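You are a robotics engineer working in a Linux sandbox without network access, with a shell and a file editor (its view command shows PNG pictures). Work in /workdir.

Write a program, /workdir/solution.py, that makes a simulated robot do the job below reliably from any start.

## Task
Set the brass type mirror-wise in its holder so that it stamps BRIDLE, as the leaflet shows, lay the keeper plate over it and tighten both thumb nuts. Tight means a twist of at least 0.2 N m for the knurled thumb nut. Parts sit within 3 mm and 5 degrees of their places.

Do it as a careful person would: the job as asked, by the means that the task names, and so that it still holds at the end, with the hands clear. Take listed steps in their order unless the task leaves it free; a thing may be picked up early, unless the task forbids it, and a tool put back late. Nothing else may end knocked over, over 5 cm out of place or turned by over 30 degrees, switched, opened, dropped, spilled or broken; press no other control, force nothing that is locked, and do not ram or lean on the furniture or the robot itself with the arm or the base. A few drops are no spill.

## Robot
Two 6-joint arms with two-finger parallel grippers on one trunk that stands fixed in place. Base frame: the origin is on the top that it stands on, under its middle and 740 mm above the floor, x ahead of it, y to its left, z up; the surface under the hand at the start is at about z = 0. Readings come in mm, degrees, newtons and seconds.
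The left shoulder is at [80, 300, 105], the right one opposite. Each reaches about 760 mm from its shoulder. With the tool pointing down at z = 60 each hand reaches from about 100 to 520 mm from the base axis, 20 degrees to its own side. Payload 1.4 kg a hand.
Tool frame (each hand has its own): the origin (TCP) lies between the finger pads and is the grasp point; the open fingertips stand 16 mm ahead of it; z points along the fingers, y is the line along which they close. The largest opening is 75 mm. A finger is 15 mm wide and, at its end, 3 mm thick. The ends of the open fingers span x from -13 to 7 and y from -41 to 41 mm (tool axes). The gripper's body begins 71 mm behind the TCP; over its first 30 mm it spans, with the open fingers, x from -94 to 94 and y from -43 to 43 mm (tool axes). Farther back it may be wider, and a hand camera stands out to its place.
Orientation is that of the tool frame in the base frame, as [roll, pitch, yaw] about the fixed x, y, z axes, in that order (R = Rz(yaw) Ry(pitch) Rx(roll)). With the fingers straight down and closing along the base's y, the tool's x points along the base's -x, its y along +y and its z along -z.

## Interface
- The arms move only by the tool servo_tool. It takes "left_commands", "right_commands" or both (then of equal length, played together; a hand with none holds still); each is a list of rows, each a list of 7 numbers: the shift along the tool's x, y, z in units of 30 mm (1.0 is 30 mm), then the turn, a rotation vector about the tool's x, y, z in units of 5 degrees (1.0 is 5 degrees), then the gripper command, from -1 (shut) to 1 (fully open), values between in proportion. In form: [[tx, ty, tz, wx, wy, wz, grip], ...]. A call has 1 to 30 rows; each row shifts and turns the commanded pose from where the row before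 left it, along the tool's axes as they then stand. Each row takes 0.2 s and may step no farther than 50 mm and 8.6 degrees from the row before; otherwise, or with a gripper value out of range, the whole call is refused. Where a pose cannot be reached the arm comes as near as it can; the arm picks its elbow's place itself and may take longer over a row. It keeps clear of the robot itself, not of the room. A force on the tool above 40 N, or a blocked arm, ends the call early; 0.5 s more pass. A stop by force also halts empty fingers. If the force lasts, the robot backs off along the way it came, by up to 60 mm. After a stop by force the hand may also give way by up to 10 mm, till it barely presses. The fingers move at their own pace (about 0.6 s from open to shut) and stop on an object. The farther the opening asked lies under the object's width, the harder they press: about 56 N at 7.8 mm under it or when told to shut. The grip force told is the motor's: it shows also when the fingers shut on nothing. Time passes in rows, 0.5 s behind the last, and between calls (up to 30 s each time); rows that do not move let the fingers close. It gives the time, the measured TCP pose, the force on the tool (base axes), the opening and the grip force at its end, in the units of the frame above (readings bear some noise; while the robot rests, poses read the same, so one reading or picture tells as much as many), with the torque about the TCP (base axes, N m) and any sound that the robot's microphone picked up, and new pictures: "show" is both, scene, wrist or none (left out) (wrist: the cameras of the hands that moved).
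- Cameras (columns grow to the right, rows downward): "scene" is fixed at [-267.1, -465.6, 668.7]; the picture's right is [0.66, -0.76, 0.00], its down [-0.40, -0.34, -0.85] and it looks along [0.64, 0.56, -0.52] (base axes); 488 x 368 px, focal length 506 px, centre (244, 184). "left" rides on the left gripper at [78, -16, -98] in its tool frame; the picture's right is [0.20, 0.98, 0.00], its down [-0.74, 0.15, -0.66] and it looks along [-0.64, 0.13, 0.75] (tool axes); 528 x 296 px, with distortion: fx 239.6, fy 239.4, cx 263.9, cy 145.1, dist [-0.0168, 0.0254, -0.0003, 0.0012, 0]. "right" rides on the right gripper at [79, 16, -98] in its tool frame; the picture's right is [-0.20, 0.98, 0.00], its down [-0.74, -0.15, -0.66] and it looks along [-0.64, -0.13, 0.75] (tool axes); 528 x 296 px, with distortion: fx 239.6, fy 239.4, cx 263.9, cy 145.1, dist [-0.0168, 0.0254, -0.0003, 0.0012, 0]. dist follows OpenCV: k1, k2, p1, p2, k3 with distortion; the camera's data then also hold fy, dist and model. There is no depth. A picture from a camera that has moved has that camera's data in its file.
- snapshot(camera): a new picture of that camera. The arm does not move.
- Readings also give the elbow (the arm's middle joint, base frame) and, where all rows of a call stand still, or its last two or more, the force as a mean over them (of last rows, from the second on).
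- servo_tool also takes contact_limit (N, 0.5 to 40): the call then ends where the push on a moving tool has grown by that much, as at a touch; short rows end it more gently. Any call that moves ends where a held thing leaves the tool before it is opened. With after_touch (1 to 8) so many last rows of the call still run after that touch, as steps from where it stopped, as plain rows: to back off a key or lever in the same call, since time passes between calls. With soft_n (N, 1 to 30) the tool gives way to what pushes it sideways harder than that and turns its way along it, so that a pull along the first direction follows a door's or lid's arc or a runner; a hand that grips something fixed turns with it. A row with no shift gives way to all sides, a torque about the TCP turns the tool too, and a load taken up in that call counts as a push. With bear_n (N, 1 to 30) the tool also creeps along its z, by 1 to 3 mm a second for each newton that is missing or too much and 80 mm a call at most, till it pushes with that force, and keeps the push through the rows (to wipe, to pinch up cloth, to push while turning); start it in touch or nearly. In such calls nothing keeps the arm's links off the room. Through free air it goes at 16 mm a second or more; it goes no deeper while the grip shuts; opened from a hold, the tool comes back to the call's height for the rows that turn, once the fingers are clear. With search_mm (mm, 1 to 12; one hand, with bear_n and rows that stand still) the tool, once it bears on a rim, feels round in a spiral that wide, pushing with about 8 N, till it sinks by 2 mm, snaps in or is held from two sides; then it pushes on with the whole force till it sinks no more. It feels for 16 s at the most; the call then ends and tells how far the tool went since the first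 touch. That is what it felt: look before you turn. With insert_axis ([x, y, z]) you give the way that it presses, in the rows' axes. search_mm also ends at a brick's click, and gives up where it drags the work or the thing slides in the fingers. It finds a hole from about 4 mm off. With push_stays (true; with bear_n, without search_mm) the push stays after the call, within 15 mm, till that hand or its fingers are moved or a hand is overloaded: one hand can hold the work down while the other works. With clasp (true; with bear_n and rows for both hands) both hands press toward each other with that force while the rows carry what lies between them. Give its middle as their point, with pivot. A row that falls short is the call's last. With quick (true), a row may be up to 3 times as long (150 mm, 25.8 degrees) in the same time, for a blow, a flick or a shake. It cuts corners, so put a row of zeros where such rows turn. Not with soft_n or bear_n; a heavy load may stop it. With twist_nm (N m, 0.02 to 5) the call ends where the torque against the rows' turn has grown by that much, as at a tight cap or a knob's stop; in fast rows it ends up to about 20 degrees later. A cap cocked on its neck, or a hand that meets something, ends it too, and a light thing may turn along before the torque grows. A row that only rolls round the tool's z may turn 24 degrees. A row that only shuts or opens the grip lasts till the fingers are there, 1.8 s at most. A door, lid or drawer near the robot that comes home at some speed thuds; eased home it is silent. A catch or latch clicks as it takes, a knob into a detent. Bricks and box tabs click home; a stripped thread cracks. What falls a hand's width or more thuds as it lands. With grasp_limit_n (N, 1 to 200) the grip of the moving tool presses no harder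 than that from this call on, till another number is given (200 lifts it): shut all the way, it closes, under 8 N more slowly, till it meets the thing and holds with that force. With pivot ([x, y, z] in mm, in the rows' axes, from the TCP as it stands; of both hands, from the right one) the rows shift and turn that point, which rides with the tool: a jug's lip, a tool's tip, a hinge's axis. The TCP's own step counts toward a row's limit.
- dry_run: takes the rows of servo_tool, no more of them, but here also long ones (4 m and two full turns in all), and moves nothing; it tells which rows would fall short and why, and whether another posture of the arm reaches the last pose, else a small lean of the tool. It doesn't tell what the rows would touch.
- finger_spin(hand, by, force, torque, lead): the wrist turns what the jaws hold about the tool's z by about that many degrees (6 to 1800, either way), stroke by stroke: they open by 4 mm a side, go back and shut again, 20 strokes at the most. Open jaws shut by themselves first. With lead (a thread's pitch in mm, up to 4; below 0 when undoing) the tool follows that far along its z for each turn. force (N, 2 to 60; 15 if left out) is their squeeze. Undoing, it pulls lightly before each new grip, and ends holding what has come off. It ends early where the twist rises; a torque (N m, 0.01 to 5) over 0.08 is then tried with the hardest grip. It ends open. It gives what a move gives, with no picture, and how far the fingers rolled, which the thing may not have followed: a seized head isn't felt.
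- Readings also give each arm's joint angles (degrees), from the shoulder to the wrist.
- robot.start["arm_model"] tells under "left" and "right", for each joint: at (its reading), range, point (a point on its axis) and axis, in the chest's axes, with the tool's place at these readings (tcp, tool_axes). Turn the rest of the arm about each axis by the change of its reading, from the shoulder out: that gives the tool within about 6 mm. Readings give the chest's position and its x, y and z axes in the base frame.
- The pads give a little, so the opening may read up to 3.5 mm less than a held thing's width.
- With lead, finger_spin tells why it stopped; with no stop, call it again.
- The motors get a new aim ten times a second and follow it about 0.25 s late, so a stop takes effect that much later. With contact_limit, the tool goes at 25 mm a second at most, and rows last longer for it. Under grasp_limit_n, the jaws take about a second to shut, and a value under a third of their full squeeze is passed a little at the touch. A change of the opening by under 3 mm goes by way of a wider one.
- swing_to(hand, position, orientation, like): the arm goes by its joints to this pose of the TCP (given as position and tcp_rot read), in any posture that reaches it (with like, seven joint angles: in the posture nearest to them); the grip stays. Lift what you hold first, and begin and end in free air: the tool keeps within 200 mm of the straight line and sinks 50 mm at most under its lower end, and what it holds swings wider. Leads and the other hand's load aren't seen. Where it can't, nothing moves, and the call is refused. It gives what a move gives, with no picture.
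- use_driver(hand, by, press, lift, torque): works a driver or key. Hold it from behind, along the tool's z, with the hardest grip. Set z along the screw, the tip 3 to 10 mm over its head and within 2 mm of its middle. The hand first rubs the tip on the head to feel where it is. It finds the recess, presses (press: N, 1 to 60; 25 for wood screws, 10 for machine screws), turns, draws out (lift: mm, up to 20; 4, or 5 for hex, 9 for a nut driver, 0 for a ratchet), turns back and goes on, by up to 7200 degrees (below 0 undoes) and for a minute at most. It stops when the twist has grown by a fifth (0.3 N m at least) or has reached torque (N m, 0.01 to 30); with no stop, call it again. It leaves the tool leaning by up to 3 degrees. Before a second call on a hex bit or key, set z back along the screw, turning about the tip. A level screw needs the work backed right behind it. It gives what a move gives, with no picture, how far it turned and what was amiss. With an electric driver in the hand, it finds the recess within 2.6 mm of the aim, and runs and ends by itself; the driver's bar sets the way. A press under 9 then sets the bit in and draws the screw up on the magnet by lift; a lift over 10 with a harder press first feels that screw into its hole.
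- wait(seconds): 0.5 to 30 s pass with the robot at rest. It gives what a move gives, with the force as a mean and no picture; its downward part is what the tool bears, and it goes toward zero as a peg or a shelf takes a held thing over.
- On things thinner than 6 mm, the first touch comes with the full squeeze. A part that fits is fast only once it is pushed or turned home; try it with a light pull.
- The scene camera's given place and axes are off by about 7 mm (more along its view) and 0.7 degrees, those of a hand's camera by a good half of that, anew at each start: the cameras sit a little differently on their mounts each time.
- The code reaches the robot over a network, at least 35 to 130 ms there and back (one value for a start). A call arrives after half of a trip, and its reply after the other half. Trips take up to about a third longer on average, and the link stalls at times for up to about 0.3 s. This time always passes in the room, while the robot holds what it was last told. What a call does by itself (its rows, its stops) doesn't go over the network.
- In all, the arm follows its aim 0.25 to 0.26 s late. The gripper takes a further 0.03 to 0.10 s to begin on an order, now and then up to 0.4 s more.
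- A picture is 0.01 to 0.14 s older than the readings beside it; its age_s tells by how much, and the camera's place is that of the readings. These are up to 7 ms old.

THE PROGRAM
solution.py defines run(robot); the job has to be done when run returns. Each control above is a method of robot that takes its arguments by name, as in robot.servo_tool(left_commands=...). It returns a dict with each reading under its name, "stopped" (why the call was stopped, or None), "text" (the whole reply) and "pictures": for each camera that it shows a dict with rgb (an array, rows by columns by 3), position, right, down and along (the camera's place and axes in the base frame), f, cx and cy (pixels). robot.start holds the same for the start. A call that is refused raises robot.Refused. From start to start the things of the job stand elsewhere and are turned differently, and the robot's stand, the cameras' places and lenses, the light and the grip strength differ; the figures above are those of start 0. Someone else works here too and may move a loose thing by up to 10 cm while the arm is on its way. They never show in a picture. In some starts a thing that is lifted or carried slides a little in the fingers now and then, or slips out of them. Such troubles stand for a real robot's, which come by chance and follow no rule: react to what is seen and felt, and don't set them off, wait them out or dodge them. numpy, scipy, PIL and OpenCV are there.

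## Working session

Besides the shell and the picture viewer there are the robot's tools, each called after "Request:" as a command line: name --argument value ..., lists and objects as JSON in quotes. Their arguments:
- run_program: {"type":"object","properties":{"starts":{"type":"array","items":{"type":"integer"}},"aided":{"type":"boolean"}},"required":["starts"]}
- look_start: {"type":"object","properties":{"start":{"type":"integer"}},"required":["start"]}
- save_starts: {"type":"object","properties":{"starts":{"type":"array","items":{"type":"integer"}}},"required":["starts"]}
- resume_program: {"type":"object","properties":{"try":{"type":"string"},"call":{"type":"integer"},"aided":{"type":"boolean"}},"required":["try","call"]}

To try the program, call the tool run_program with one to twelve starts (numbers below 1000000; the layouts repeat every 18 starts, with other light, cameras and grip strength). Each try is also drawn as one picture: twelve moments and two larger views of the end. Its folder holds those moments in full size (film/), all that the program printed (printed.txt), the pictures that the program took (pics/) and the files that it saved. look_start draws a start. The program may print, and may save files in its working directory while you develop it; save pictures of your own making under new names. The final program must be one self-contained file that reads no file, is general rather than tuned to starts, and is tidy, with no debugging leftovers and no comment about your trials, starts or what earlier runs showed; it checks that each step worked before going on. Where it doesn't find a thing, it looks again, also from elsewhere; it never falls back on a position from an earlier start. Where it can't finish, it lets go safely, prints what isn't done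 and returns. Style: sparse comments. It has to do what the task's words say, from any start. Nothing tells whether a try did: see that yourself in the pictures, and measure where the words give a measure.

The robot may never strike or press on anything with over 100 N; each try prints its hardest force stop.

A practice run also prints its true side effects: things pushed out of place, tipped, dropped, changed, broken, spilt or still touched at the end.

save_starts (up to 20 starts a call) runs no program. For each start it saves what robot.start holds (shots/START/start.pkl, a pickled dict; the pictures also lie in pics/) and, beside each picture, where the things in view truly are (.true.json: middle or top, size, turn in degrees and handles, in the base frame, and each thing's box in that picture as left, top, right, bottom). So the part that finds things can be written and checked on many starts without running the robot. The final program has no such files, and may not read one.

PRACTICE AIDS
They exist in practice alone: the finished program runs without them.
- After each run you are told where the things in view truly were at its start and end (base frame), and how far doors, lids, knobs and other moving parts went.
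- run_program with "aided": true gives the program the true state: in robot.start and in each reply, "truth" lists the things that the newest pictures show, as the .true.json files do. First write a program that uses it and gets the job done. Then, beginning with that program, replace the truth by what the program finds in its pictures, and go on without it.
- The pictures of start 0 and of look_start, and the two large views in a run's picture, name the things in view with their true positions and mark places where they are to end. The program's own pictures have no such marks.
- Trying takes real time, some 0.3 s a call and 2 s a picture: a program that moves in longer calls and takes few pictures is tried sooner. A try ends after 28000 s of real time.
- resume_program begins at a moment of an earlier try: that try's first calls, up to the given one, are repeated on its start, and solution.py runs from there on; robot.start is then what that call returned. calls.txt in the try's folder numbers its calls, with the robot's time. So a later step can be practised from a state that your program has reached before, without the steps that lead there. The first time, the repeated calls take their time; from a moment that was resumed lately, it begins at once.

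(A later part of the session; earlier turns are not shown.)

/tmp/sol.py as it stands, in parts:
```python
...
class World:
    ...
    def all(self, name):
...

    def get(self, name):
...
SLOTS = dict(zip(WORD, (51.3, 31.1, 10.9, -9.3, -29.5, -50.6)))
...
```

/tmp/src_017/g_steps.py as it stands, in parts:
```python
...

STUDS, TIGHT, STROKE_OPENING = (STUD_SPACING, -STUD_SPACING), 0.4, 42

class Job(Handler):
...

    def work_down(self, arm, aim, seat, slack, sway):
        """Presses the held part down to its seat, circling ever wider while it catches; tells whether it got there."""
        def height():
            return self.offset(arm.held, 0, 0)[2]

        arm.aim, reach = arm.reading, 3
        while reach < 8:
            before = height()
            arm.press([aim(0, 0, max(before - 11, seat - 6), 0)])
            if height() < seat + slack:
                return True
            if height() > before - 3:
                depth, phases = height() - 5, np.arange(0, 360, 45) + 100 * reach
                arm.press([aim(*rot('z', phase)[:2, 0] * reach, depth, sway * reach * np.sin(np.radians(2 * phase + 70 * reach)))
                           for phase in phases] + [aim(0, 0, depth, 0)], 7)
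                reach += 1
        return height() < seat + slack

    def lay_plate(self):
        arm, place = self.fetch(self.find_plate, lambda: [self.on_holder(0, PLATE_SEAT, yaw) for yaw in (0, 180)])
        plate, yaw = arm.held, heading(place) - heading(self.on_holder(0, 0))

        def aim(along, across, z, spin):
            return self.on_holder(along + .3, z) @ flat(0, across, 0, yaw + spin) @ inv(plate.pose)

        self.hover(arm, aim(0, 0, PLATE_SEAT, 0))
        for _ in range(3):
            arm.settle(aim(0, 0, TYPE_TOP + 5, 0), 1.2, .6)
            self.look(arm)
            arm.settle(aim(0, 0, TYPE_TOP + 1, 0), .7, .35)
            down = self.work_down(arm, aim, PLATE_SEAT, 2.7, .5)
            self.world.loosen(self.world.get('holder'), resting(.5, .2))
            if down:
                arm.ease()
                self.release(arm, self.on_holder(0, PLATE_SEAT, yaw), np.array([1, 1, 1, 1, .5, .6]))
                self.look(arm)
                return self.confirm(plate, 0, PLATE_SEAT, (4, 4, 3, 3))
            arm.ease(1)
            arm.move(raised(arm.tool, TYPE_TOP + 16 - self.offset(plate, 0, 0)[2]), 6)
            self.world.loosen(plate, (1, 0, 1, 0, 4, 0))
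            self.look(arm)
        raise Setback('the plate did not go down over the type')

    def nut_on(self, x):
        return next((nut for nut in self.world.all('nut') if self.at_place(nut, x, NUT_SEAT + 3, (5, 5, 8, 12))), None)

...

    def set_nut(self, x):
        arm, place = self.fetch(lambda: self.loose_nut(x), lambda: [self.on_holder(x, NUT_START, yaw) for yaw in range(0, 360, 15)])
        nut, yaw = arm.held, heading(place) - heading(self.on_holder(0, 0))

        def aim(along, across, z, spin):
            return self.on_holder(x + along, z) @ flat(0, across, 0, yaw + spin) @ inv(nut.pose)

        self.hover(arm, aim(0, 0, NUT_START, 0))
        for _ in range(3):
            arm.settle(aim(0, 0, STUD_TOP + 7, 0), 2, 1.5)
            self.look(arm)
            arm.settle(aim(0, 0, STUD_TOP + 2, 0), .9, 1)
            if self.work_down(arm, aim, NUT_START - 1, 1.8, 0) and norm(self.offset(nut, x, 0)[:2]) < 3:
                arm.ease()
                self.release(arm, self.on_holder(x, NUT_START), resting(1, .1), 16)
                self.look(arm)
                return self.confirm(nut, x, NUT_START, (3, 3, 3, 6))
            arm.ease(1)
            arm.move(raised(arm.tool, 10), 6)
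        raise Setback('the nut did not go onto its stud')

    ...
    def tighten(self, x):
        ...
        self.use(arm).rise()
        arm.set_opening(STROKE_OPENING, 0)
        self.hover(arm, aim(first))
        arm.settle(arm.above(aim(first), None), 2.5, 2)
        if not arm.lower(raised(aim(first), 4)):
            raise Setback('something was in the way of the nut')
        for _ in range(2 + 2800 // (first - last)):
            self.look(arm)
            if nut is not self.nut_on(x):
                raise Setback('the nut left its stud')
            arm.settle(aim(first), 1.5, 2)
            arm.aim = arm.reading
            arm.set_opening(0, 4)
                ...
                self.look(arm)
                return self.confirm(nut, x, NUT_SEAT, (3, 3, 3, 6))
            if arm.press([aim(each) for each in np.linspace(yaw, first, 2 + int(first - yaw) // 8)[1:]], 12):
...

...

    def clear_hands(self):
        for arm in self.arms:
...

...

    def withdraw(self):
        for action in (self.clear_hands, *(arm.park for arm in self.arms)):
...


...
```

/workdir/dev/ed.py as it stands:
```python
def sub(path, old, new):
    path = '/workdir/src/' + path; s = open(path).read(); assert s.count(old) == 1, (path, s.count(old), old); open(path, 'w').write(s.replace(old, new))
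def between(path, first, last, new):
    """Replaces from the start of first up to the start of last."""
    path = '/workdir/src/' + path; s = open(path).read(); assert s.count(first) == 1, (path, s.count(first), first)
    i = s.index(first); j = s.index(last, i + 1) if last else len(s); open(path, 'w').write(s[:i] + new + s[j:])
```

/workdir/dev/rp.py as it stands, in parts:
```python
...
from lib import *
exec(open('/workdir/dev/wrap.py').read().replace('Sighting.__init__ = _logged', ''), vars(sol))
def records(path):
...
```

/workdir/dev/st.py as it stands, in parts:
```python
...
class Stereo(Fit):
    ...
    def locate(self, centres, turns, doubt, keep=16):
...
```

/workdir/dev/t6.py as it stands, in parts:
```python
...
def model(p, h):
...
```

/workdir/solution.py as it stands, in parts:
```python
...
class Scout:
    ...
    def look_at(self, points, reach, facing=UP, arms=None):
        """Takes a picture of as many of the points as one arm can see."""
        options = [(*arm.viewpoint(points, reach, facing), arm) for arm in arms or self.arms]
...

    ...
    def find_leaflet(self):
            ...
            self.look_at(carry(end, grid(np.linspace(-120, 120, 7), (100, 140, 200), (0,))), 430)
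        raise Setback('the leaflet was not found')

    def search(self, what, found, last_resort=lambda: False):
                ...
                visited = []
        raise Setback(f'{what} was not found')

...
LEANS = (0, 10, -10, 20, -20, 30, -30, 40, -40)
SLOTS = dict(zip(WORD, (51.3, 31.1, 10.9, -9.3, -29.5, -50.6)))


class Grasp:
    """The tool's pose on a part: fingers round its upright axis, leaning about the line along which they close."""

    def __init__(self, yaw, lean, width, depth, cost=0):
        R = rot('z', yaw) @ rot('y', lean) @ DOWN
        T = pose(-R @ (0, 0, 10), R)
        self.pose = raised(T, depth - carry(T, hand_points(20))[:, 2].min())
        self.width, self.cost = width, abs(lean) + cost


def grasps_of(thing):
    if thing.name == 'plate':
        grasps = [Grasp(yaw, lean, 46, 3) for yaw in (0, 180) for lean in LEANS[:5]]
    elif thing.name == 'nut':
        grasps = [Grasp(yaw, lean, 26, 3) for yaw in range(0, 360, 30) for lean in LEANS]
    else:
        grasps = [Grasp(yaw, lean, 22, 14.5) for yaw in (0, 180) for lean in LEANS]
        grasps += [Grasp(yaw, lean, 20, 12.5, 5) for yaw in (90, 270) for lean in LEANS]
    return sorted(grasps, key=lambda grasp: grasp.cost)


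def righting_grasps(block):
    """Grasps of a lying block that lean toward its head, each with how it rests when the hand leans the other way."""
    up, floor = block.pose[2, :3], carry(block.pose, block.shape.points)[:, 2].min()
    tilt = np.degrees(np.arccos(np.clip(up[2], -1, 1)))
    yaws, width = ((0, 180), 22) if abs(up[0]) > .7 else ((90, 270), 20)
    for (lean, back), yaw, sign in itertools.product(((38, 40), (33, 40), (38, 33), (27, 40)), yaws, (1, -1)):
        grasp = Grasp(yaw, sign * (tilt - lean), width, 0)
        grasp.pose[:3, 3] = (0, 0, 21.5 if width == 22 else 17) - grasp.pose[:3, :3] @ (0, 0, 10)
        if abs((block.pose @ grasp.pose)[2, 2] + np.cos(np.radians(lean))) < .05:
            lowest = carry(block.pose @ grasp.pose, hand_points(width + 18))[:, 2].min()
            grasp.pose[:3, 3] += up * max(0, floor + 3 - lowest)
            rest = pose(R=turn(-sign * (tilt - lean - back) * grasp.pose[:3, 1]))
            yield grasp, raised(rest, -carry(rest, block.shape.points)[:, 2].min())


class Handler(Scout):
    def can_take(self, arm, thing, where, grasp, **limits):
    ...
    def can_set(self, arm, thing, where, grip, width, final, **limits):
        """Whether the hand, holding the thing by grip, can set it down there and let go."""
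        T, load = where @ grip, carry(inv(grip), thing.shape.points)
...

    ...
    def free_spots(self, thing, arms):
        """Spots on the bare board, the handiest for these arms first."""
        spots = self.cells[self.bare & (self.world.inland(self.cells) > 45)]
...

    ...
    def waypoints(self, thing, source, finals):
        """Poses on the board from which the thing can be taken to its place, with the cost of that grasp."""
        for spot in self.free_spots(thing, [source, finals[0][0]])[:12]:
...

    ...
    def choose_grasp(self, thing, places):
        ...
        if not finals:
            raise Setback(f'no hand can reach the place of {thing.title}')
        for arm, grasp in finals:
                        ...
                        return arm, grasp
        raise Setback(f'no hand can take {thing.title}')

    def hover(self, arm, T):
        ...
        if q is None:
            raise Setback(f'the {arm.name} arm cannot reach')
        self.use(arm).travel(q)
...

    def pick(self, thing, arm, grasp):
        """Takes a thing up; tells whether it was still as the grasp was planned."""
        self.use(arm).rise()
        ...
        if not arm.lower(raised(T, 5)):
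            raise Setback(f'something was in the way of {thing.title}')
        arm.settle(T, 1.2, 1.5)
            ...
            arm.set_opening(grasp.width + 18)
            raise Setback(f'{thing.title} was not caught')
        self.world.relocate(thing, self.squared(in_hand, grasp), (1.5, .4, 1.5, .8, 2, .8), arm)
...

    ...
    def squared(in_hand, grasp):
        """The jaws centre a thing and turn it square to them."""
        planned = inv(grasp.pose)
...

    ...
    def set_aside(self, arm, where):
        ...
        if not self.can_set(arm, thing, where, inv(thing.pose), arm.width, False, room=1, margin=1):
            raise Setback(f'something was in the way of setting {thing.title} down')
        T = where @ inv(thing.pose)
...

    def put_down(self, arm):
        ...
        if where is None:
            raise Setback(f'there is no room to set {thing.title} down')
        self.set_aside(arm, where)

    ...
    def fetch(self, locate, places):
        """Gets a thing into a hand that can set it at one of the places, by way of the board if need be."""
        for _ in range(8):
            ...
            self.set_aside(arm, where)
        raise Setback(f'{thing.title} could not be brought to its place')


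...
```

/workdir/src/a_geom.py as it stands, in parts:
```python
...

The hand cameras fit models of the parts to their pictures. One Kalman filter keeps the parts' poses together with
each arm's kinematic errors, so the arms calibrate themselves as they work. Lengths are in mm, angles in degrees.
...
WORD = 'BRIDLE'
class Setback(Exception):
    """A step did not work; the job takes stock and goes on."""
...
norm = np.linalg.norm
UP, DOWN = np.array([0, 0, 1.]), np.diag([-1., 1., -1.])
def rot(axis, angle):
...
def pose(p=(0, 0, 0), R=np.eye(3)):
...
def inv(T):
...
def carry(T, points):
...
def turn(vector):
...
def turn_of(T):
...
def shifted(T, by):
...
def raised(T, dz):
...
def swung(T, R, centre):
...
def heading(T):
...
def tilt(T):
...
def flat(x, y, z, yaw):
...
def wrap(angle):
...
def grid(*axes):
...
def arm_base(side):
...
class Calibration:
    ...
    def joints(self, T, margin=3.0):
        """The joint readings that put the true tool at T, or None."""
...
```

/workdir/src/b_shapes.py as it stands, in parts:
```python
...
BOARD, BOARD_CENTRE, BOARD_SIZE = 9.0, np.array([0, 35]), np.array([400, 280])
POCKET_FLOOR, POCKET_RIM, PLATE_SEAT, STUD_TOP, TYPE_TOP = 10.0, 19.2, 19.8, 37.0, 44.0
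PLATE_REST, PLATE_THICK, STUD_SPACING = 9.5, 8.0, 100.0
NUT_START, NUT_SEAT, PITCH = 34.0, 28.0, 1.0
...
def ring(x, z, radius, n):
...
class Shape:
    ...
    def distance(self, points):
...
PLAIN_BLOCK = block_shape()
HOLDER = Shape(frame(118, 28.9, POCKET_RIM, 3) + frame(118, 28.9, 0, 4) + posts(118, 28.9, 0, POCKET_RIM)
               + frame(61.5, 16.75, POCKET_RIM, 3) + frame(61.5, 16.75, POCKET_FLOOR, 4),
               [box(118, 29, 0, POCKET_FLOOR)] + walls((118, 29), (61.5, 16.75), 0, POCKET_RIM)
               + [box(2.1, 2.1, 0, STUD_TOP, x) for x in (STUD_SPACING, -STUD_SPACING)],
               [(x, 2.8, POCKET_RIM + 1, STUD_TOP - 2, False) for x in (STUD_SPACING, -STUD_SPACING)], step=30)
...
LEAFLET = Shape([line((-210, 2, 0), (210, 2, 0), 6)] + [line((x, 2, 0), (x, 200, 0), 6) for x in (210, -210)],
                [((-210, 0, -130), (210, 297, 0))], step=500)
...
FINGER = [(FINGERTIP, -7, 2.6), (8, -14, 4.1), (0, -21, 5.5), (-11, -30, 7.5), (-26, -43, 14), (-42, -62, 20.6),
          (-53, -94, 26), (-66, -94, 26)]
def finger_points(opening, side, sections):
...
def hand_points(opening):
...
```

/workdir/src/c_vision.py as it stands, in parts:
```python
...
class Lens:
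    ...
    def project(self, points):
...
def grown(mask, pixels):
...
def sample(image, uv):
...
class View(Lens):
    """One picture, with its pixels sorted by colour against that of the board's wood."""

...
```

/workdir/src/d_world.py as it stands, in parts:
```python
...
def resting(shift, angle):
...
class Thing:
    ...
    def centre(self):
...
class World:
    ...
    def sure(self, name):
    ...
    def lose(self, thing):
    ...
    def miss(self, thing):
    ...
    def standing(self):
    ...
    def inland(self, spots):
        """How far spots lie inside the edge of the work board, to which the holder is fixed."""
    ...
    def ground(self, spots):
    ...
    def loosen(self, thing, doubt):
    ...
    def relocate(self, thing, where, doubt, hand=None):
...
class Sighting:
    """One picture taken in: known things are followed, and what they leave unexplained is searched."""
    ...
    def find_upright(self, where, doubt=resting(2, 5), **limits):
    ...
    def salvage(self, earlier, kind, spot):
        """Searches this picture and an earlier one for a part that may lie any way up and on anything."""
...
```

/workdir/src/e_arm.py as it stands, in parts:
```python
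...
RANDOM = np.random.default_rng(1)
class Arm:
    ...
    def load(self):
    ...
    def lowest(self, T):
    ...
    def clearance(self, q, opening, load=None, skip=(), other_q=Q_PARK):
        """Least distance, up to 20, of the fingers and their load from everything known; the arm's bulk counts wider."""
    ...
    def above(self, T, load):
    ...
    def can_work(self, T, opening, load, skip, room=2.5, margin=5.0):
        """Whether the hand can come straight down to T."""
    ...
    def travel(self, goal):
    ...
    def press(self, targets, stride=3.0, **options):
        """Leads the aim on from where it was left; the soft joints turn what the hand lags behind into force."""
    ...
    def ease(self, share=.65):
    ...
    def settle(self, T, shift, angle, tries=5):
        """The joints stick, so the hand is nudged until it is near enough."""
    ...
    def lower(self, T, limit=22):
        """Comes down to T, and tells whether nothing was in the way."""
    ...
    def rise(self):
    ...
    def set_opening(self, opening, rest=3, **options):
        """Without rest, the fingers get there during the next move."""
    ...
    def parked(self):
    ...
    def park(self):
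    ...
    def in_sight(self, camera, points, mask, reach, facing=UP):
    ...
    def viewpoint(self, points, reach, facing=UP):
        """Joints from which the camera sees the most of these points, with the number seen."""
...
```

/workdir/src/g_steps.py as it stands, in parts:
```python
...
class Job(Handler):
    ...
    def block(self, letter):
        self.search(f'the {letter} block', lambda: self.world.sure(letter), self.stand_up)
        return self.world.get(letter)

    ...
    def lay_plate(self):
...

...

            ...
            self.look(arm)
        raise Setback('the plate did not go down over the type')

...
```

```bash
cd /workdir; cat > src/f_job.py <<'EOF'
# ---------------------------------------------------------------- finding things

class Scout:
    def __init__(self, robot):
        self.world = World()
        self.arms = [Arm(robot, self.world, side) for side in (1, -1)]
        self.cells = grid(np.arange(120, 590, 25), np.arange(-340, 600, 25), (BOARD + 15,))
        self.unseen, self.bare = np.ones(len(self.cells), bool), np.zeros(len(self.cells), bool)
        for arm in self.arms:
            Sighting(self.world, arm, robot.start['pictures'][arm.name])

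    def use(self, arm):
        for other in self.arms:
            if other is not arm:
                other.park()
        return arm

    def look(self, arm):
        sighting = arm.look()
        view = sighting.view
        if sighting.searched:
            seen = arm.in_sight(arm.camera, self.cells, grown(view.mask, 12), 350)
            patch = self.cells[:, None] + np.r_[ring(0, -15, 28, 8)[:, :3], [(0, 0, -15)]]
            wood = sample(view.wood.astype(np.uint8), view.project(carry(inv(arm.camera), patch)))
            self.unseen &= ~seen
            self.bare |= seen & wood.all(1)
        return sighting

    def look_at(self, points, reach):
        """Takes a picture of as many of the points as one arm can see."""
        options = [(*arm.viewpoint(points, reach), arm) for arm in self.arms]
        seen, q, arm = max(options, key=lambda option: option[0] * (1 if option[2].parked() else 1.3))
        if not seen:
            return None
        self.use(arm).travel(q)
        return self.look(arm)

    def find_holder(self):
        for attempt in range(10):
            if self.world.sure('holder'):
                return
            ahead = shifted(flat(420, 110, BOARD, -90), RANDOM.normal(0, (8 * attempt, 15 * attempt, 0)))
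            _, glimpse = self.world.glimpses.pop('holder', (0, ahead))
            self.look_at(carry(glimpse if attempt % 2 else ahead, grid(np.linspace(-140, 140, 9), (-50, 0, 50), (0,))), 380)
        raise Setback('the holder was not found')

    def find_leaflet(self):
        for attempt in range(8):
            if self.world.sure('leaflet'):
                return
            end = self.world.get('holder').pose @ flat(210 if attempt % 2 else -210, 0, 0, 0)
            self.look_at(carry(end, grid(np.linspace(-120, 120, 7), (100, 140, 200), (0,))), 430)
        raise Setback('the leaflet was not found')

    def hints(self, kind):
        return [spot for what, spot in self.world.hints if what == kind]

    def likely_spots(self, kind):
        world = self.world
        spots = [world.lost[kind]] if kind in world.lost else []
        spots += [thing.centre() for thing in world.things if thing.kind == kind and thing.misses]
        spots += [world.glimpses[kind][1][:3, 3]] if kind in world.glimpses else []
        return [np.r_[spot[:2], BOARD + 15] for spot in spots + self.hints(kind)]

    def examine(self, kind, spot, found):
        """Looks at a spot from two sides for a part that may lie any way up."""
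        (span, reach), sightings = (110, 380) if kind == 'plate' else (35, 270), []
        self.world.glimpses.pop(kind, None)
        for _ in range(2):
            sightings.append(self.look_at(spot + grid((-span, 0, span), (-span, 0, span), (-8, 18)), reach))
            near = [hint for hint in self.hints(kind) if norm(hint - spot) < 130]
            if found() or not sightings[-1] or kind == 'block' and not near:
                return
            spot = min(near, key=lambda hint: norm(hint - spot), default=spot)
        sightings[1].salvage(sightings[0], kind, spot)

    def search(self, what, kind, found):
        """Examines the likely spots and sweeps what is unseen of the table, round after round."""
        world, visited, rounds = self.world, [], 0
        for _ in range(36):
            if found():
                world.lost.pop(kind, None)
                world.glimpses.pop(kind, None)
                world.fallen = False
                return found()
            while world.vacated:
                self.unseen |= norm((self.cells - world.vacated.pop())[:, :2], axis=1) < 125
            self.unseen &= LEAFLET.distance(carry(inv(world.get('leaflet').pose), self.cells)) > 15
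            spots = [spot for spot in self.likely_spots(kind) if all(norm(spot - other) > 30 for other in visited)]
            if spots:
                visited.append(spots[0])
                self.examine(kind, spots[0] + RANDOM.normal(0, (12 * rounds, 12 * rounds, 0)), found)
            elif self.unseen.sum() < 5 or not self.look_at(self.cells[self.unseen], 340):
                self.unseen[:], visited, rounds = True, [], rounds + 1
        raise Setback(f'{what} was not found')

    def plate(self):
        return self.search('the plate', 'plate', lambda: self.world.sure('plate'))[0]

    def nuts(self):
        self.search('a nut', 'nut', lambda: len(self.world.sure('nut')) > 1)
        return self.world.sure('nut')

    def block(self, letter):
        """The block with this letter, or else one that lies with its letter out of sight."""
        return self.search(f'the {letter} block', 'block', lambda: self.world.sure(letter) or self.world.sure('block'))[-1]

    def survey(self):
        for arm in self.arms:
            arm.set_opening(0)
        self.find_holder()
        self.find_leaflet()
        self.search('the board', None, lambda: self.unseen.mean() < .2)
        self.world.lost['plate'] = carry(self.world.get('holder').pose, (0, -110, 0))
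        self.plate()


# ---------------------------------------------------------------- handling things

LEANS = (0, 10, -10, 20, -20, 30, -30, 40, -40)


class Grasp:
    """The tool's pose on a part: fingers round its upright axis, leaning about the line along which they close."""

    def __init__(self, yaw, lean, width, depth, cost=0):
        R = rot('z', yaw) @ rot('y', lean) @ DOWN
        T = pose(-R @ (0, 0, 10), R)
        self.pose = raised(T, depth - carry(T, hand_points(20))[:, 2].min())
        self.width, self.cost = width, abs(lean) + cost


def upright_grasps(thing):
    if thing.name == 'plate':
        return [Grasp(yaw, lean, 46, 3) for yaw in (0, 180) for lean in LEANS[:5]]
    if thing.name == 'nut':
        return [Grasp(yaw, lean, 26, 3) for yaw in range(0, 360, 30) for lean in LEANS]
    return [Grasp(yaw + half, lean, width, depth, cost) for yaw, width, depth, cost in ((0, 22, 14.5, 0), (90, 20, 12.5, 5))
            for half in (0, 180) for lean in LEANS]


def righting_grasps(thing):
    """Grasps from above of a part that lies any way up; those that let it be set down more upright cost less."""
    grips = [(yaw, 26, 6) for yaw in range(0, 180, 30)] if thing.name == 'nut' else [(0, 22, 21.5), (90, 20, 17), (0, 32, 6)]
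    up = thing.pose[2, :3]
    for (yaw, width, height), half, lean, lift in itertools.product(grips, (0, 180), range(-175, 180, 7), (0, 3, 6, 9)):
        grasp = Grasp(yaw + half, lean, width, 0)
        _, across, ahead = grasp.pose[:3, :3].T
        steep = np.degrees(np.arccos(np.clip(-up @ ahead, -1, 1)))
        grasp.pose[:3, 3] = (0, 0, height) - 10 * ahead + lift * (up - across * (up @ across))
        grasp.cost = 2 * max(0, abs(lean) - 35) + steep / 2 + 4 * lift + 60 * abs(up @ across) + width - 20
        if steep < 43 and thing.shape.distance(carry(grasp.pose, hand_points(width + 2))).min() > 0:
            yield grasp


def lies(thing):
    return thing.small and not thing.hand and (thing.name == 'block' or tilt(thing.pose) > 15)


class Handler(Scout):
    setbacks = 0

    def ranked(self, grasps):
        """Each grasp with each arm, the best first; setbacks stir the order, so that a mistake is not repeated."""
        options = [(arm, grasp) for grasp in grasps for arm in self.arms]
        for _, grasp in options:
            grasp.cost += RANDOM.uniform(0, 6 * self.setbacks)
        return sorted(options, key=lambda option: option[1].cost)

    def approach(self, where, grasp):
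        """The hand's pose for a grasp, kept near level across the fingers and with their tips off the ground."""
        T = where @ grasp.pose
        slope, axis = np.degrees(np.arcsin(T[2, 1])), np.cross(UP, T[:3, 1])
        T = swung(T, turn(axis / norm(axis) * (slope - np.clip(slope, -15, 15))), carry(T, (0, 0, 10)))
        tips = carry(T, finger_points(grasp.width + 18, 1, FINGER[:2]).tolist() + finger_points(grasp.width + 18, -1, FINGER[:2]).tolist())
        return raised(T, np.clip((self.world.ground(tips) + 2.5 - tips[:, 2]).max(), 0, 6))

    def can_take(self, arm, thing, where, grasp, room=2.5, margin=5.0):
        T = self.approach(where, grasp)
        return (arm.can_work(T, grasp.width + 18, None, [thing], room, margin)
                and arm.clearance(arm.model.joints(T, margin), grasp.width - 4, None, [thing]) > min(room, 1) - 1)

    @staticmethod
    def can_set(arm, thing, where, grip, width, room, margin):
        """Whether the hand, holding the thing by grip, can set it down there and let go."""
        return arm.can_work(where @ grip, width + 14, carry(inv(grip), thing.shape.points), [thing], room, margin)

    def can_place(self, arm, thing, place, grip, width, room=.5, margin=5.0):
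        """The same for its place on the holder, where only the fingers need room."""
        T, skip = place @ grip, [thing] + self.world.all('holder') * (thing.name == 'plate')
        q = arm.model.joints(T, margin)
        return (q is not None and arm.model.joints(arm.above(T, carry(inv(grip), thing.shape.points)), margin) is not None
                and all(arm.clearance(q, width + gap, None, skip) > room for gap in (-4, 8, 2)))

    def nearest_place(self, arm, q, thing, places, grip, width, **limits):
        """The place that takes the least motion from the joints q, with that motion."""
        goals = [(arm.model.joints(place @ grip, 0), place) for place in places]
        options = sorted(((np.abs(goal - q).max(), place) for goal, place in goals if goal is not None), key=lambda option: option[0])
        return next((option for option in options if self.can_place(arm, thing, option[1], grip, width, **limits)), (None, None))

    def final_grasps(self, thing, places):
        finals = [(arm, grasp) for arm, grasp in self.ranked(upright_grasps(thing))
                  if any(self.can_place(arm, thing, place, grasp.pose, grasp.width) for place in places)]
        if not finals:
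            raise Setback(f'no hand can reach the place of {thing.title}')
        return finals

    def free_spots(self, thing, arms):
        """Spots on the bare board, the handiest for these arms first."""
        spots = self.cells[self.bare & (self.world.inland(self.cells) > 45)]
        for other in self.world.things:
            if other is not thing:
                spots = spots[other.shape.distance(carry(inv(other.where()), spots)) > 45]
        for _, hint in self.world.hints:
            spots = spots[norm(spots - hint, axis=1) > 60]
        reaches = np.array([norm(spots - arm_base(arm.side), axis=1) for arm in arms])
        return spots[np.argsort(np.abs(reaches - 330).max(0) + .25 * norm(spots - thing.centre(), axis=1))]

    def resting_place(self, thing, arm, grip, width):
        """A pose on the bare board, as near upright as the hand can lean."""
        lean, spots = np.degrees(np.arctan2(grip[2, 0], -grip[2, 2])), self.free_spots(thing, [arm])[:60:3]
        for most in (40, 30, 15, 0):
            rest = pose(R=turn((np.clip(lean, -most, most) - lean) * grip[:3, 1]))
            rest = raised(rest, -carry(rest, thing.shape.points)[:, 2].min())
            for spot, yaw in itertools.product(spots, range(0, 360, 30)):
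                where = flat(*spot[:2], BOARD, yaw) @ rest
                if self.can_set(arm, thing, where, grip, width, 4, 8):
                    return where
        return None

    def waypoints(self, thing, source, finals):
        """Poses on the board from which the thing can be taken to its place, with the cost of that grasp."""
        for spot in self.free_spots(thing, [source, finals[0][0]])[:12]:
            for yaw in range(0, 360, 30) if thing.name != 'nut' else (0,):
                where = flat(*spot[:2], BOARD, yaw)
                cost = next((grasp.cost for arm, grasp in finals[:24] if self.can_take(arm, thing, where, grasp, 6, 12)), None)
                if cost is not None:
                    yield cost, where

    def best_waypoint(self, thing, arm, grip, width, finals):
        options = []
        for cost, where in self.waypoints(thing, arm, finals):
            for yaw in range(0, 360, 30) if thing.name == 'nut' else (0,):
                if self.can_set(arm, thing, where @ flat(0, 0, 0, yaw), grip, width, 8, 8):
                    options.append((cost, where @ flat(0, 0, 0, yaw)))
                    break
            if options and (options[-1][0] <= finals[0][1].cost or len(options) > 8):
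                break
        return min(options, key=lambda option: option[0])[1] if options else None

    def choose_grasp(self, thing, places):
        def effort(option):
            arm, grasp = option
            q = arm.model.joints(self.approach(thing.pose, grasp))
            return grasp.cost + self.nearest_place(arm, q, thing, places, grasp.pose, grasp.width)[0] / 10

        finals = self.final_grasps(thing, places)
        for room in (2.5, 1):
            direct = list(itertools.islice(((arm, grasp) for arm, grasp in finals
                                            if self.can_take(arm, thing, thing.pose, grasp, room)), 8))
            if direct:
                return min(direct, key=effort)
        for room, (arm, grasp) in itertools.product((5, 2.5, 1), self.ranked(upright_grasps(thing))):
            if self.can_take(arm, thing, thing.pose, grasp, room):
                if self.best_waypoint(thing, arm, grasp.pose, grasp.width, finals) is not None:
                    return arm, grasp
        raise Setback(f'no hand can take {thing.title}')

    def hover(self, arm, T):
        q = arm.model.joints(arm.above(T, arm.load), 1)
        if q is None:
            raise Setback(f'the {arm.name} arm cannot reach')
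        self.use(arm).travel(q)
        self.look(arm)

    def pick(self, thing, arm, grasp):
        """Takes a thing up; tells whether it was still as the grasp was planned."""
        self.use(arm).rise()
        arm.set_opening(grasp.width + 18, 0)
        self.hover(arm, self.approach(thing.pose, grasp))
        if thing not in self.world.things:
            return False
        if thing.seen != self.world.pictures:
            self.world.miss(thing)
        if thing.misses or not self.can_take(arm, thing, thing.pose, grasp, .5, 2):
            return False
        T = self.approach(thing.pose, grasp)
        arm.settle(arm.above(T, None), 2.5, 2)
        if not arm.lower(raised(T, 5)):
            raise Setback(f'something was in the way of {thing.title}')
        arm.settle(T, 1.2, 1.5)
        in_hand = inv(arm.tool) @ thing.pose
        arm.set_opening(0, 4)
        if abs(arm.opening - grasp.width + 1.5) > 3.5:
            arm.set_opening(grasp.width + 18)
            self.world.lose(thing) if thing.small else self.world.miss(thing)
            raise Setback(f'{thing.title} was not caught')
        self.world.relocate(thing, self.squared(thing, in_hand, grasp), (1.5, .4, 1.5, .8, 2, .8), arm)
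        arm.held, arm.width = thing, grasp.width
        arm.rise()
        return True

    @staticmethod
    def squared(thing, in_hand, grasp):
        """The jaws centre a thing and turn it square to them."""
        R = rot('y', turn_of(in_hand @ grasp.pose)[1]) @ grasp.pose[:3, :3].T
        return pose(carry(in_hand, thing.shape.centre) * (1, 0, 1) - R @ thing.shape.centre, R)

    def release(self, arm, where, doubt, gap=14):
        thing, arm.held = arm.held, None
        self.world.relocate(thing, where, doubt)
        arm.set_opening(arm.width + gap)
        arm.rise()

    def set_aside(self, arm, where):
        thing = arm.held
        self.hover(arm, where @ inv(thing.pose))
        if not self.can_set(arm, thing, where, inv(thing.pose), arm.width, 1 if thing.small else -2, 1):
            raise Setback(f'something was in the way of setting {thing.title} down')
        T = where @ inv(thing.pose)
        arm.lower(raised(T, 6))
        arm.settle(raised(T, 4), 3, 1.2)
        arm.lower(raised(arm.tool, carry(where, thing.shape.points)[:, 2].min() - arm.lowest(arm.tool) - 2), 14)
        arm.ease()
        now = thing.where()
        self.release(arm, flat(*now[:2, 3], where[2, 3], heading(now)), resting(2, 3))
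        if tilt(where) > 2 or thing.name == 'block':
            self.world.lose(thing)

    def put_down(self, arm):
        thing, grip = arm.held, inv(arm.held.pose)
        homes = [rests.pose @ flat(0, 0, PLATE_REST, yaw) for rests in self.world.all('rests') for yaw in (0, 180)]
        homes = [home for home in homes if thing.name == 'plate' and self.can_set(arm, thing, home, grip, arm.width, -1.5, 3)]
        where = homes[0] if homes else self.resting_place(thing, arm, grip, arm.width)
        if where is None:
            raise Setback(f'there is no room to set {thing.title} down')
        self.set_aside(arm, where)

    def move_aside(self, thing):
        """Takes a part, whichever way it lies, and sets it down on the bare board."""
        options = self.ranked(righting_grasps(thing) if lies(thing) else upright_grasps(thing))
        for room, (arm, grasp) in itertools.product((3, 1), options):
            if self.can_take(arm, thing, thing.pose, grasp, room):
                if self.resting_place(thing, arm, grasp.pose, grasp.width) is not None:
                    if self.pick(thing, arm, grasp):
                        self.put_down(arm)
                    return
        raise Setback(f'no hand can take {thing.title}')

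    def fetch(self, locate, places):
        """Gets a thing into a hand that can set it at one of the places, by way of the board if need be."""
        for _ in range(10):
            thing = locate()
            if lies(thing):
                self.move_aside(thing)
            elif self.pick(thing, *self.choose_grasp(thing, places())):
                arm, grip = thing.hand, inv(thing.pose)
                _, place = self.nearest_place(arm, arm.q, thing, places(), grip, arm.width)
                if place is None:
                    _, place = self.nearest_place(arm, arm.q, thing, places(), grip, arm.width, room=-.7, margin=2)
                if place is not None:
                    return arm, place
                where = self.best_waypoint(thing, arm, grip, arm.width, self.final_grasps(thing, places()))
                self.put_down(arm) if where is None else self.set_aside(arm, where)
        raise Setback(f'{thing.title} could not be brought to its place')
EOF
grep -c '[BRIDLE]!' runs/017_start*/printed.txt; grep -h 'Setback' runs/017_start*/printed.txt | sort | uniq -c | sort -rn | head -20
```

```text
runs/017_start0/printed.txt:0
runs/017_start1/printed.txt:0
runs/017_start11/printed.txt:0
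runs/017_start12/printed.txt:0
runs/017_start13/printed.txt:0
runs/017_start16/printed.txt:0
runs/017_start2/printed.txt:0
runs/017_start3/printed.txt:0
runs/017_start4/printed.txt:0
runs/017_start5/printed.txt:1
runs/017_start7/printed.txt:1
runs/017_start9/printed.txt:0
     16 Setback: the D block was not caught.
     12 Setback: no hand can take the block that lies on its side.
      8 Setback: no hand can reach the place of the R block.
      8 Setback: no hand can reach the place of the I block.
      7 Setback: no hand can take the plate.
      3 Setback: the I block did not go into the pocket.
      2 Setback: the L block did not go into the pocket.
      2 Setback: the I block slipped out of the hand.
      2 Setback: the D block slipped out of the hand.
      2 Setback: the B block slipped out of the hand.
      2 <run_path>.Setback: the D block was not caught
      2     raise Setback(f'{thing.title} was not caught')
      1 Setback: the plate slipped out of the hand.
      1 Setback: the nut was not caught.
      1 Setback: the block slipped out of the hand.
      1 Setback: the R block slipped out of the hand.
      1 Setback: the L block slipped out of the hand.
      1 Setback: the E block was not found.
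      1 Setback: the E block slipped out of the hand.
      1 Setback: the E block did not go into the pocket.
```

```bash
cd /workdir/dev; cat > /tmp/e1.py <<'EOF'
import sys; sys.path.insert(0, '/workdir/dev')
from ed import *
sub('f_job.py', "            self.world.lose(thing) if thing.small else self.world.miss(thing)\n", "            self.world.lose(thing)\n")
sub('f_job.py', """                self.put_down(arm) if where is None else self.set_aside(arm, where)
""", """                if where is None:
                    raise Setback(f'there is no room to set {thing.title} down')
                self.set_aside(arm, where)
""")
sub('f_job.py', """        tips = carry(T, finger_points(grasp.width + 18, 1, FINGER[:2]).tolist() + finger_points(grasp.width + 18, -1, FINGER[:2]).tolist())
""", """        fingers = hand_points(grasp.width + 18)
        tips = carry(T, fingers[fingers[:, 2] > 0])
""")
between('g_steps.py', "STUDS, TIGHT", "    def work_down", '''SLOTS = dict(zip(WORD, (51.3, 31.1, 10.9, -9.3, -29.5, -50.6)))
STUDS, TIGHT, STROKE_OPENING = (STUD_SPACING, -STUD_SPACING), 0.4, 42


class Job(Handler):
    def on_holder(self, x, z, yaw=0):
        return self.world.get('holder').pose @ flat(x, 0, z, yaw)

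    def offset(self, thing, x, z):
        """Where a thing is against a place on the holder: shifts along, across and up, and its tilt."""
        T = inv(self.on_holder(x, z)) @ thing.where()
        return np.r_[T[:3, 3], tilt(T)]

    def at_place(self, thing, x, z, limits):
        return thing in self.world.standing() and (np.abs(self.offset(thing, x, z)) < limits).all()

    def confirm(self, thing, in_order):
        """Makes sure by a picture that a thing is at its place; in doubt, looks again from elsewhere."""
        for looks_left in (2, 1, 0):
            if thing.seen == self.world.pictures and in_order():
                return
            if looks_left and thing in self.world.things:
                self.world.loosen(thing, (2, 2, 2, 1, 1, 1))
                self.look_at(carry(thing.pose, thing.shape.points), 250 if thing.small else 350)
        raise Setback(f'{thing.title} is not at its place')

    # ---- the type

    def block_places(self, letter):
        return [self.on_holder(SLOTS[letter], POCKET_FLOOR, yaw) for yaw in ((0, 180) if letter == 'I' else (0,))]

    def followers(self, letter):
        """The blocks in the pocket that belong after this one."""
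        return [block for later in WORD[WORD.index(letter) + 1:] for block in self.world.all(later)
                if self.at_place(block, 0, POCKET_FLOOR, (58, 8, 4, 10))]

    def seated(self, letter):
        block, slack = self.world.get(letter), 4 if self.followers(letter) else 2.2
        return (self.at_place(block, SLOTS[letter], POCKET_FLOOR, (slack, 3, 3, 5))
                and any(abs(heading(inv(place) @ block.pose)) < 8 for place in self.block_places(letter)))

    def check_row(self, letters):
        row = [carry(self.on_holder(SLOTS[letter], POCKET_FLOOR), PLAIN_BLOCK.points) for letter in letters]
        sighting = self.look_at(np.vstack(row), 260)
        for letter in letters:
            if sighting and not self.world.sure(letter):
                sighting.find_upright(self.on_holder(SLOTS[letter], POCKET_FLOOR), span=6, yaws=(0, 180))

    def set_type(self, letters):
        """Sees to it that these letters stand in the pocket; all but the last should do so already."""
        for _ in range(2):
            if not all(map(self.seated, letters[:-1])):
                self.check_row(letters[:-1])
        for letter in letters:
            self.block(letter)
            if not self.seated(letter):
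                while self.followers(letter):
                    self.move_aside(min(self.followers(letter), key=lambda block: self.offset(block, 0, 0)[0]))
                self.seat_block(letter)

    def seat_block(self, letter):
        """The foot enters the pocket tilted, slides to the near wall and so drops in; then it closes up the row."""
        arm, place = self.fetch(lambda: self.block(letter), lambda: self.block_places(letter))
        block, slot, last = arm.held, SLOTS[letter], letter == WORD[-1]
        yaw = wrap(heading(place) - heading(self.on_holder(0, 0)))

        def aim(along, across, z, roll, pitch=0):
            R = rot('y', pitch) @ rot('x', roll) @ rot('z', yaw)
            return self.on_holder(slot, 0) @ pose((along, across, z), R) @ inv(block.pose)

        self.hover(arm, aim(-7, 3, POCKET_FLOOR, 8))
        for attempt in range(3):
            arm.settle(aim(-7, 3, TYPE_TOP + 9, 8), 2.5, 2)
            arm.lower(aim(-7, 3, POCKET_RIM + 9, 8))
            self.look(arm)
            arm.settle(aim(-7, 3, POCKET_RIM + 6, 8), 2, 1.5, 4)
            along = 10 if last else -6
            arm.aim = arm.reading
            arm.press([aim(along, 3, POCKET_RIM + 4, 8), aim(along, 2, POCKET_RIM - 6, 8), aim(along, -15, POCKET_RIM - 6, 7),
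                       aim(along / 2, -10, POCKET_FLOOR - 4, 3), aim(0, 0, POCKET_FLOOR - 6, 0)], 4)
            if self.offset(block, slot, POCKET_FLOOR)[2] < 3:
                break
            if attempt and self.work_down(arm, aim, POCKET_FLOOR, 3, .7):
                break
            arm.ease(1)
            self.world.loosen(self.world.get('holder'), resting(1, .3))
        else:
            raise Setback(f'{block.title} did not go into the pocket')
        if last:
            arm.press([aim(-4, 0, POCKET_FLOOR - 3, 0)], 4)
        else:
            arm.press([aim(13, 2, POCKET_FLOOR - 2, 0, -4), aim(15, -2, POCKET_FLOOR - 2, 0, -4), aim(8, 0, POCKET_FLOOR - 3, 0, -2)], 4)
        arm.ease()
        along = min(self.offset(block, slot, POCKET_FLOOR)[0], 1)
        self.release(arm, self.on_holder(slot + along, POCKET_FLOOR, yaw), resting(1.5, 1), 8)
        self.world.loosen(self.world.get('holder'), resting(.4, .1))
        self.look(arm)
        self.confirm(block, lambda: self.seated(letter))

''')
between('g_steps.py', "    def lay_plate", "        plate, yaw", '''    # ---- the plate

    def plate_on(self):
        return self.at_place(self.plate(), 0, PLATE_SEAT, (4, 4, 3, 3))

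    def lay_plate(self):
        if self.plate_on():
            return
        self.check_row(WORD)
        self.set_type(WORD)
        arm, place = self.fetch(self.plate, lambda: [self.on_holder(0, PLATE_SEAT, yaw) for yaw in (0, 180)])
''')
sub('g_steps.py', "self.confirm(plate, 0, PLATE_SEAT, (4, 4, 3, 3))", "self.confirm(plate, self.plate_on)")
between('g_steps.py', "    def nut_on", "    def set_nut", '''    # ---- the nuts

    def nut_on(self, x):
        return next((nut for nut in self.nuts() if self.at_place(nut, x, NUT_SEAT + 2, (4, 4, 6.2, 12))), None)

    def loose_nut(self, x):
        taken = self.nut_on(-x)
        return min((nut for nut in self.nuts() if nut is not taken), key=lambda nut: norm(self.offset(nut, x, 0)[:2]))

''')
sub('g_steps.py', "self.confirm(nut, x, NUT_START, (3, 3, 3, 6))", "self.confirm(nut, lambda: self.at_place(nut, x, NUT_START - 1, (3, 3, 3.2, 6)))")
sub('g_steps.py', "self.confirm(nut, x, NUT_SEAT, (3, 3, 3, 6))", "self.confirm(nut, lambda: self.at_place(nut, x, NUT_SEAT, (3, 3, 3, 6)))")
sub('g_steps.py', """            if nut is not self.nut_on(x):
                raise Setback('the nut left its stud')""", """            if nut not in self.world.standing() or norm(self.offset(nut, x, 0)[:2]) > 4:
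                raise Setback('the nut left its stud')""")
between('g_steps.py', "    def clear_hands", "    def withdraw", '''    # ---- the whole job

    def clear_hands(self):
        for arm in self.arms:
            if not arm.held and arm.grip < -.99 and arm.opening > 5:
                arm.set_opening(STROKE_OPENING)
            arm.rise()
            if arm.held:
                self.put_down(arm)

    def insist(self, step, *arguments):
        """After a setback the hands are emptied and the holder is looked over, and the step begins anew."""
        self.setbacks = 0
        for attempt in range(12):
            try:
                if attempt:
                    self.clear_hands()
                if attempt and not self.world.fallen:
                    self.setbacks += 1
                    for holder in self.world.all('holder'):
                        self.look_at(carry(holder.pose, HOLDER.points), 330)
                return step(*arguments)
            except Setback as setback:
                last = setback
                print(f'Setback: {setback}.')
        raise last

    def steps(self):
        yield 'finding the parts', self.survey
        for count, letter in enumerate(WORD, 1):
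            yield f'setting the {letter}', self.set_type, WORD[:count]
        yield 'laying the keeper plate', self.lay_plate
        yield 'tightening the right nut', self.fasten, STUDS[0]
        yield 'tightening the left nut', self.fasten, STUDS[1]
        yield 'going over the right nut again', self.fasten, STUDS[0]

''')
EOF
python3 /tmp/e1.py; sed -n 95,200p ../src/g_steps.py
```

```text
        arm.ease()
        along = min(self.offset(block, slot, POCKET_FLOOR)[0], 1)
        self.release(arm, self.on_holder(slot + along, POCKET_FLOOR, yaw), resting(1.5, 1), 8)
        self.world.loosen(self.world.get('holder'), resting(.4, .1))
        self.look(arm)
        self.confirm(block, lambda: self.seated(letter))

    def work_down(self, arm, aim, seat, slack, sway):
        """Presses the held part down to its seat, circling ever wider while it catches; tells whether it got there."""
        def height():
            return self.offset(arm.held, 0, 0)[2]

        arm.aim, reach = arm.reading, 3
        while reach < 8:
            before = height()
            arm.press([aim(0, 0, max(before - 11, seat - 6), 0)])
            if height() < seat + slack:
                return True
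            if height() > before - 3:
                depth, phases = height() - 5, np.arange(0, 360, 45) + 100 * reach
                arm.press([aim(*rot('z', phase)[:2, 0] * reach, depth, sway * reach * np.sin(np.radians(2 * phase + 70 * reach)))
                           for phase in phases] + [aim(0, 0, depth, 0)], 7)
                reach += 1
        return height() < seat + slack

    # ---- the plate

    def plate_on(self):
        return self.at_place(self.plate(), 0, PLATE_SEAT, (4, 4, 3, 3))

    def lay_plate(self):
        if self.plate_on():
            return
        self.check_row(WORD)
        self.set_type(WORD)
        arm, place = self.fetch(self.plate, lambda: [self.on_holder(0, PLATE_SEAT, yaw) for yaw in (0, 180)])
        plate, yaw = arm.held, heading(place) - heading(self.on_holder(0, 0))

        def aim(along, across, z, spin):
            return self.on_holder(along + .3, z) @ flat(0, across, 0, yaw + spin) @ inv(plate.pose)

        self.hover(arm, aim(0, 0, PLATE_SEAT, 0))
        for _ in range(3):
            arm.settle(aim(0, 0, TYPE_TOP + 5, 0), 1.2, .6)
            self.look(arm)
            arm.settle(aim(0, 0, TYPE_TOP + 1, 0), .7, .35)
            down = self.work_down(arm, aim, PLATE_SEAT, 2.7, .5)
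            self.world.loosen(self.world.get('holder'), resting(.5, .2))
            if down:
                arm.ease()
                self.release(arm, self.on_holder(0, PLATE_SEAT, yaw), np.array([1, 1, 1, 1, .5, .6]))
                self.look(arm)
                return self.confirm(plate, self.plate_on)
            arm.ease(1)
            arm.move(raised(arm.tool, TYPE_TOP + 16 - self.offset(plate, 0, 0)[2]), 6)
            self.world.loosen(plate, (1, 0, 1, 0, 4, 0))
            self.look(arm)
        raise Setback('the plate did not go down over the type')

    # ---- the nuts

    def nut_on(self, x):
        return next((nut for nut in self.nuts() if self.at_place(nut, x, NUT_SEAT + 2, (4, 4, 6.2, 12))), None)

    def loose_nut(self, x):
        taken = self.nut_on(-x)
        return min((nut for nut in self.nuts() if nut is not taken), key=lambda nut: norm(self.offset(nut, x, 0)[:2]))

    def set_nut(self, x):
        arm, place = self.fetch(lambda: self.loose_nut(x), lambda: [self.on_holder(x, NUT_START, yaw) for yaw in range(0, 360, 15)])
        nut, yaw = arm.held, heading(place) - heading(self.on_holder(0, 0))

        def aim(along, across, z, spin):
            return self.on_holder(x + along, z) @ flat(0, across, 0, yaw + spin) @ inv(nut.pose)

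        self.hover(arm, aim(0, 0, NUT_START, 0))
        for _ in range(3):
            arm.settle(aim(0, 0, STUD_TOP + 7, 0), 2, 1.5)
            self.look(arm)
            arm.settle(aim(0, 0, STUD_TOP + 2, 0), .9, 1)
            if self.work_down(arm, aim, NUT_START - 1, 1.8, 0) and norm(self.offset(nut, x, 0)[:2]) < 3:
                arm.ease()
                self.release(arm, self.on_holder(x, NUT_START), resting(1, .1), 16)
                self.look(arm)
                return self.confirm(nut, lambda: self.at_place(nut, x, NUT_START - 1, (3, 3, 3.2, 6)))
            arm.ease(1)
            arm.move(raised(arm.tool, 10), 6)
        raise Setback('the nut did not go onto its stud')

    def plan_stroke(self, x):
        """The arm, the grasp and the run of headings that turn a nut on this stud farthest in one go."""
        skip, options = [self.nut_on(x), self.world.get('plate'), self.world.get('holder')], []
        for lean, arm in itertools.product(LEANS, self.arms):
            if options and max(options)[0] > 160:
                break
            grasp = Grasp(0, lean, 26, 4.5)
            free = [arm.can_work(self.on_holder(x, NUT_SEAT, -yaw) @ grasp.pose, STROKE_OPENING, None, skip, 2, 6) for yaw in range(0, 360, 8)]
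            for start in np.flatnonzero(np.array(free) & ~np.roll(free, 1)):
                length = np.argmin(np.roll(free, -start))
                options.append((8 * length - abs(lean), len(options), arm, grasp, -8 * (start + np.arange(length))))
        if not options or len(max(options)[4]) < 4:
            raise Setback('no hand has room to turn the nut')
        return max(options)[2:]

    @staticmethod
    def stroke(arm, aim, first, last):
```

```bash
cd /workdir; python3 -c "
import cv2
im=cv2.imread('start0/pics/000_scene.png'); print(im.shape)
cv2.imwrite('/tmp/s0.png', cv2.resize(im,None,fx=2.4,fy=2.4,interpolation=cv2.INTER_CUBIC))"; ls start0 start0/pics; python3 -c "
import json
d=json.load(open('/workdir/shots/0/pics/000_scene.true.json')); print(d.keys())
for k,v in d.items():
    if k!='things': print(k, str(v)[:1500])
for t in d['things']: print(str(t)[:260])"
```

```text
(368, 488, 3)
start0:
pics

start0/pics:
000_left.json
000_left.png
000_right.json
000_right.png
000_scene.json
000_scene.png
dict_keys(['time_s', 'things'])
time_s 0.0
{'name': 'brass letter b block', 'centre': [238.0, 26.0, 26.0], 'size': [20.0, 32.0, 34.0], 'yaw': 53.0, 'tilt': 0, 'foot_top_z': [9.0, 43.0], 'box': [207, 272, 225, 294]}
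{'name': 'brass letter r block', 'centre': [501.0, 318.0, 26.0], 'size': [20.0, 32.0, 34.0], 'yaw': -38.0, 'tilt': 0, 'foot_top_z': [9.0, 43.0], 'box': [199, 166, 209, 184]}
{'name': 'brass letter i block', 'centre': [412.0, -124.0, 26.0], 'size': [20.0, 32.0, 34.0], 'yaw': 80.0, 'tilt': 0, 'foot_top_z': [9.0, 43.0], 'box': [327, 261, 346, 284]}
{'name': 'brass letter d block', 'centre': [439.0, 458.0, 26.0], 'size': [20.0, 32.0, 34.0], 'yaw': -64.0, 'tilt': 0, 'foot_top_z': [9.0, 43.0], 'box': [142, 157, 154, 174]}
{'name': 'brass letter l block', 'centre': [352.0, 51.0, 26.0], 'size': [20.0, 32.0, 34.0], 'yaw': 85.0, 'tilt': 0, 'foot_top_z': [9.0, 43.0], 'box': [237, 237, 255, 260]}
{'name': 'brass letter e block', 'centre': [355.0, 187.0, 26.0], 'size': [20.0, 32.0, 34.0], 'yaw': 27.0, 'tilt': 0, 'foot_top_z': [9.0, 43.0], 'box': [191, 212, 208, 230]}
{'name': 'slotted keeper plate', 'centre': [285.0, 185.0, 23.0], 'size': [232.0, 46.0, 8.0], 'yaw': -90.0, 'tilt': 0, 'foot_top_z': [19.0, 27.0], 'box': [132, 210, 224, 268]}
{'name': 'knurled thumb nut', 'centre': [478.0, 207.0, 15.0], 'size': [28.0, 26.0, 12.0], 'yaw': -5.0, 'tilt': 0, 'foot_top_z': [9.0, 21.0], 'box': [225, 193, 236, 203]}
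{'name': 'knurled thumb nut', 'centre': [438.0, -254.0, 15.0], 'size': [28.0, 26.0, 12.0], 'yaw': 26.0, 'tilt': 0, 'foot_top_z': [9.0, 21.0], 'box': [399, 294, 415, 309]}
{'name': 'brass letter t block', 'centre': [410.0, 370.0, 26.0], 'size': [20.0, 32.0, 34.0], 'yaw': -97.0, 'tilt': 0, 'foot_top_z': [9.0, 43.0], 'box': [154, 173, 170, 191]}
{'name': 'steel type holder', 'centre': [415.0, 135.0, 28.0], 'size': [236.0, 58.0, 37.0], 'yaw': -90.0, 'tilt': 0, 'foot_top_z': [9.0, 46.0], 'box': [188, 192, 287, 252]}
{'name': 'brass type work board', 'centre': [450.0, 135.0, 10.0], 'size': [800.0, 560.0, 19.0], 'yaw': -90.0, 'tilt': 0, 'foot_top_z': [0.0, 19.0], 'box': [73, 132, 453, 368]}
{'name': 'brass letter h block', 'centre': [270.0, -170.0, 26.0], 'size': [20.0, 32.0, 34.0], 'yaw': -84.0, 'tilt': 0, 'foot_top_z': [9.0, 43.0], 'box': [305, 314, 324, 342]}
{'name': 'brass letter p block', 'centre': [270.0, 440.0, 26.0], 'size': [20.0, 32.0, 34.0], 'yaw': -95.0, 'tilt': 0, 'foot_top_z': [9.0, 43.0], 'box': [88, 186, 105, 204]}
{'name': 'brass type leaflet', 'centre': [629.0, 135.0, 142.0], 'size': [420.0, 193.0, 265.0], 'yaw': -90.0, 'tilt': 0, 'foot_top_z': [9.0, 274.0], 'box': [206, 57, 401, 238]}
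```

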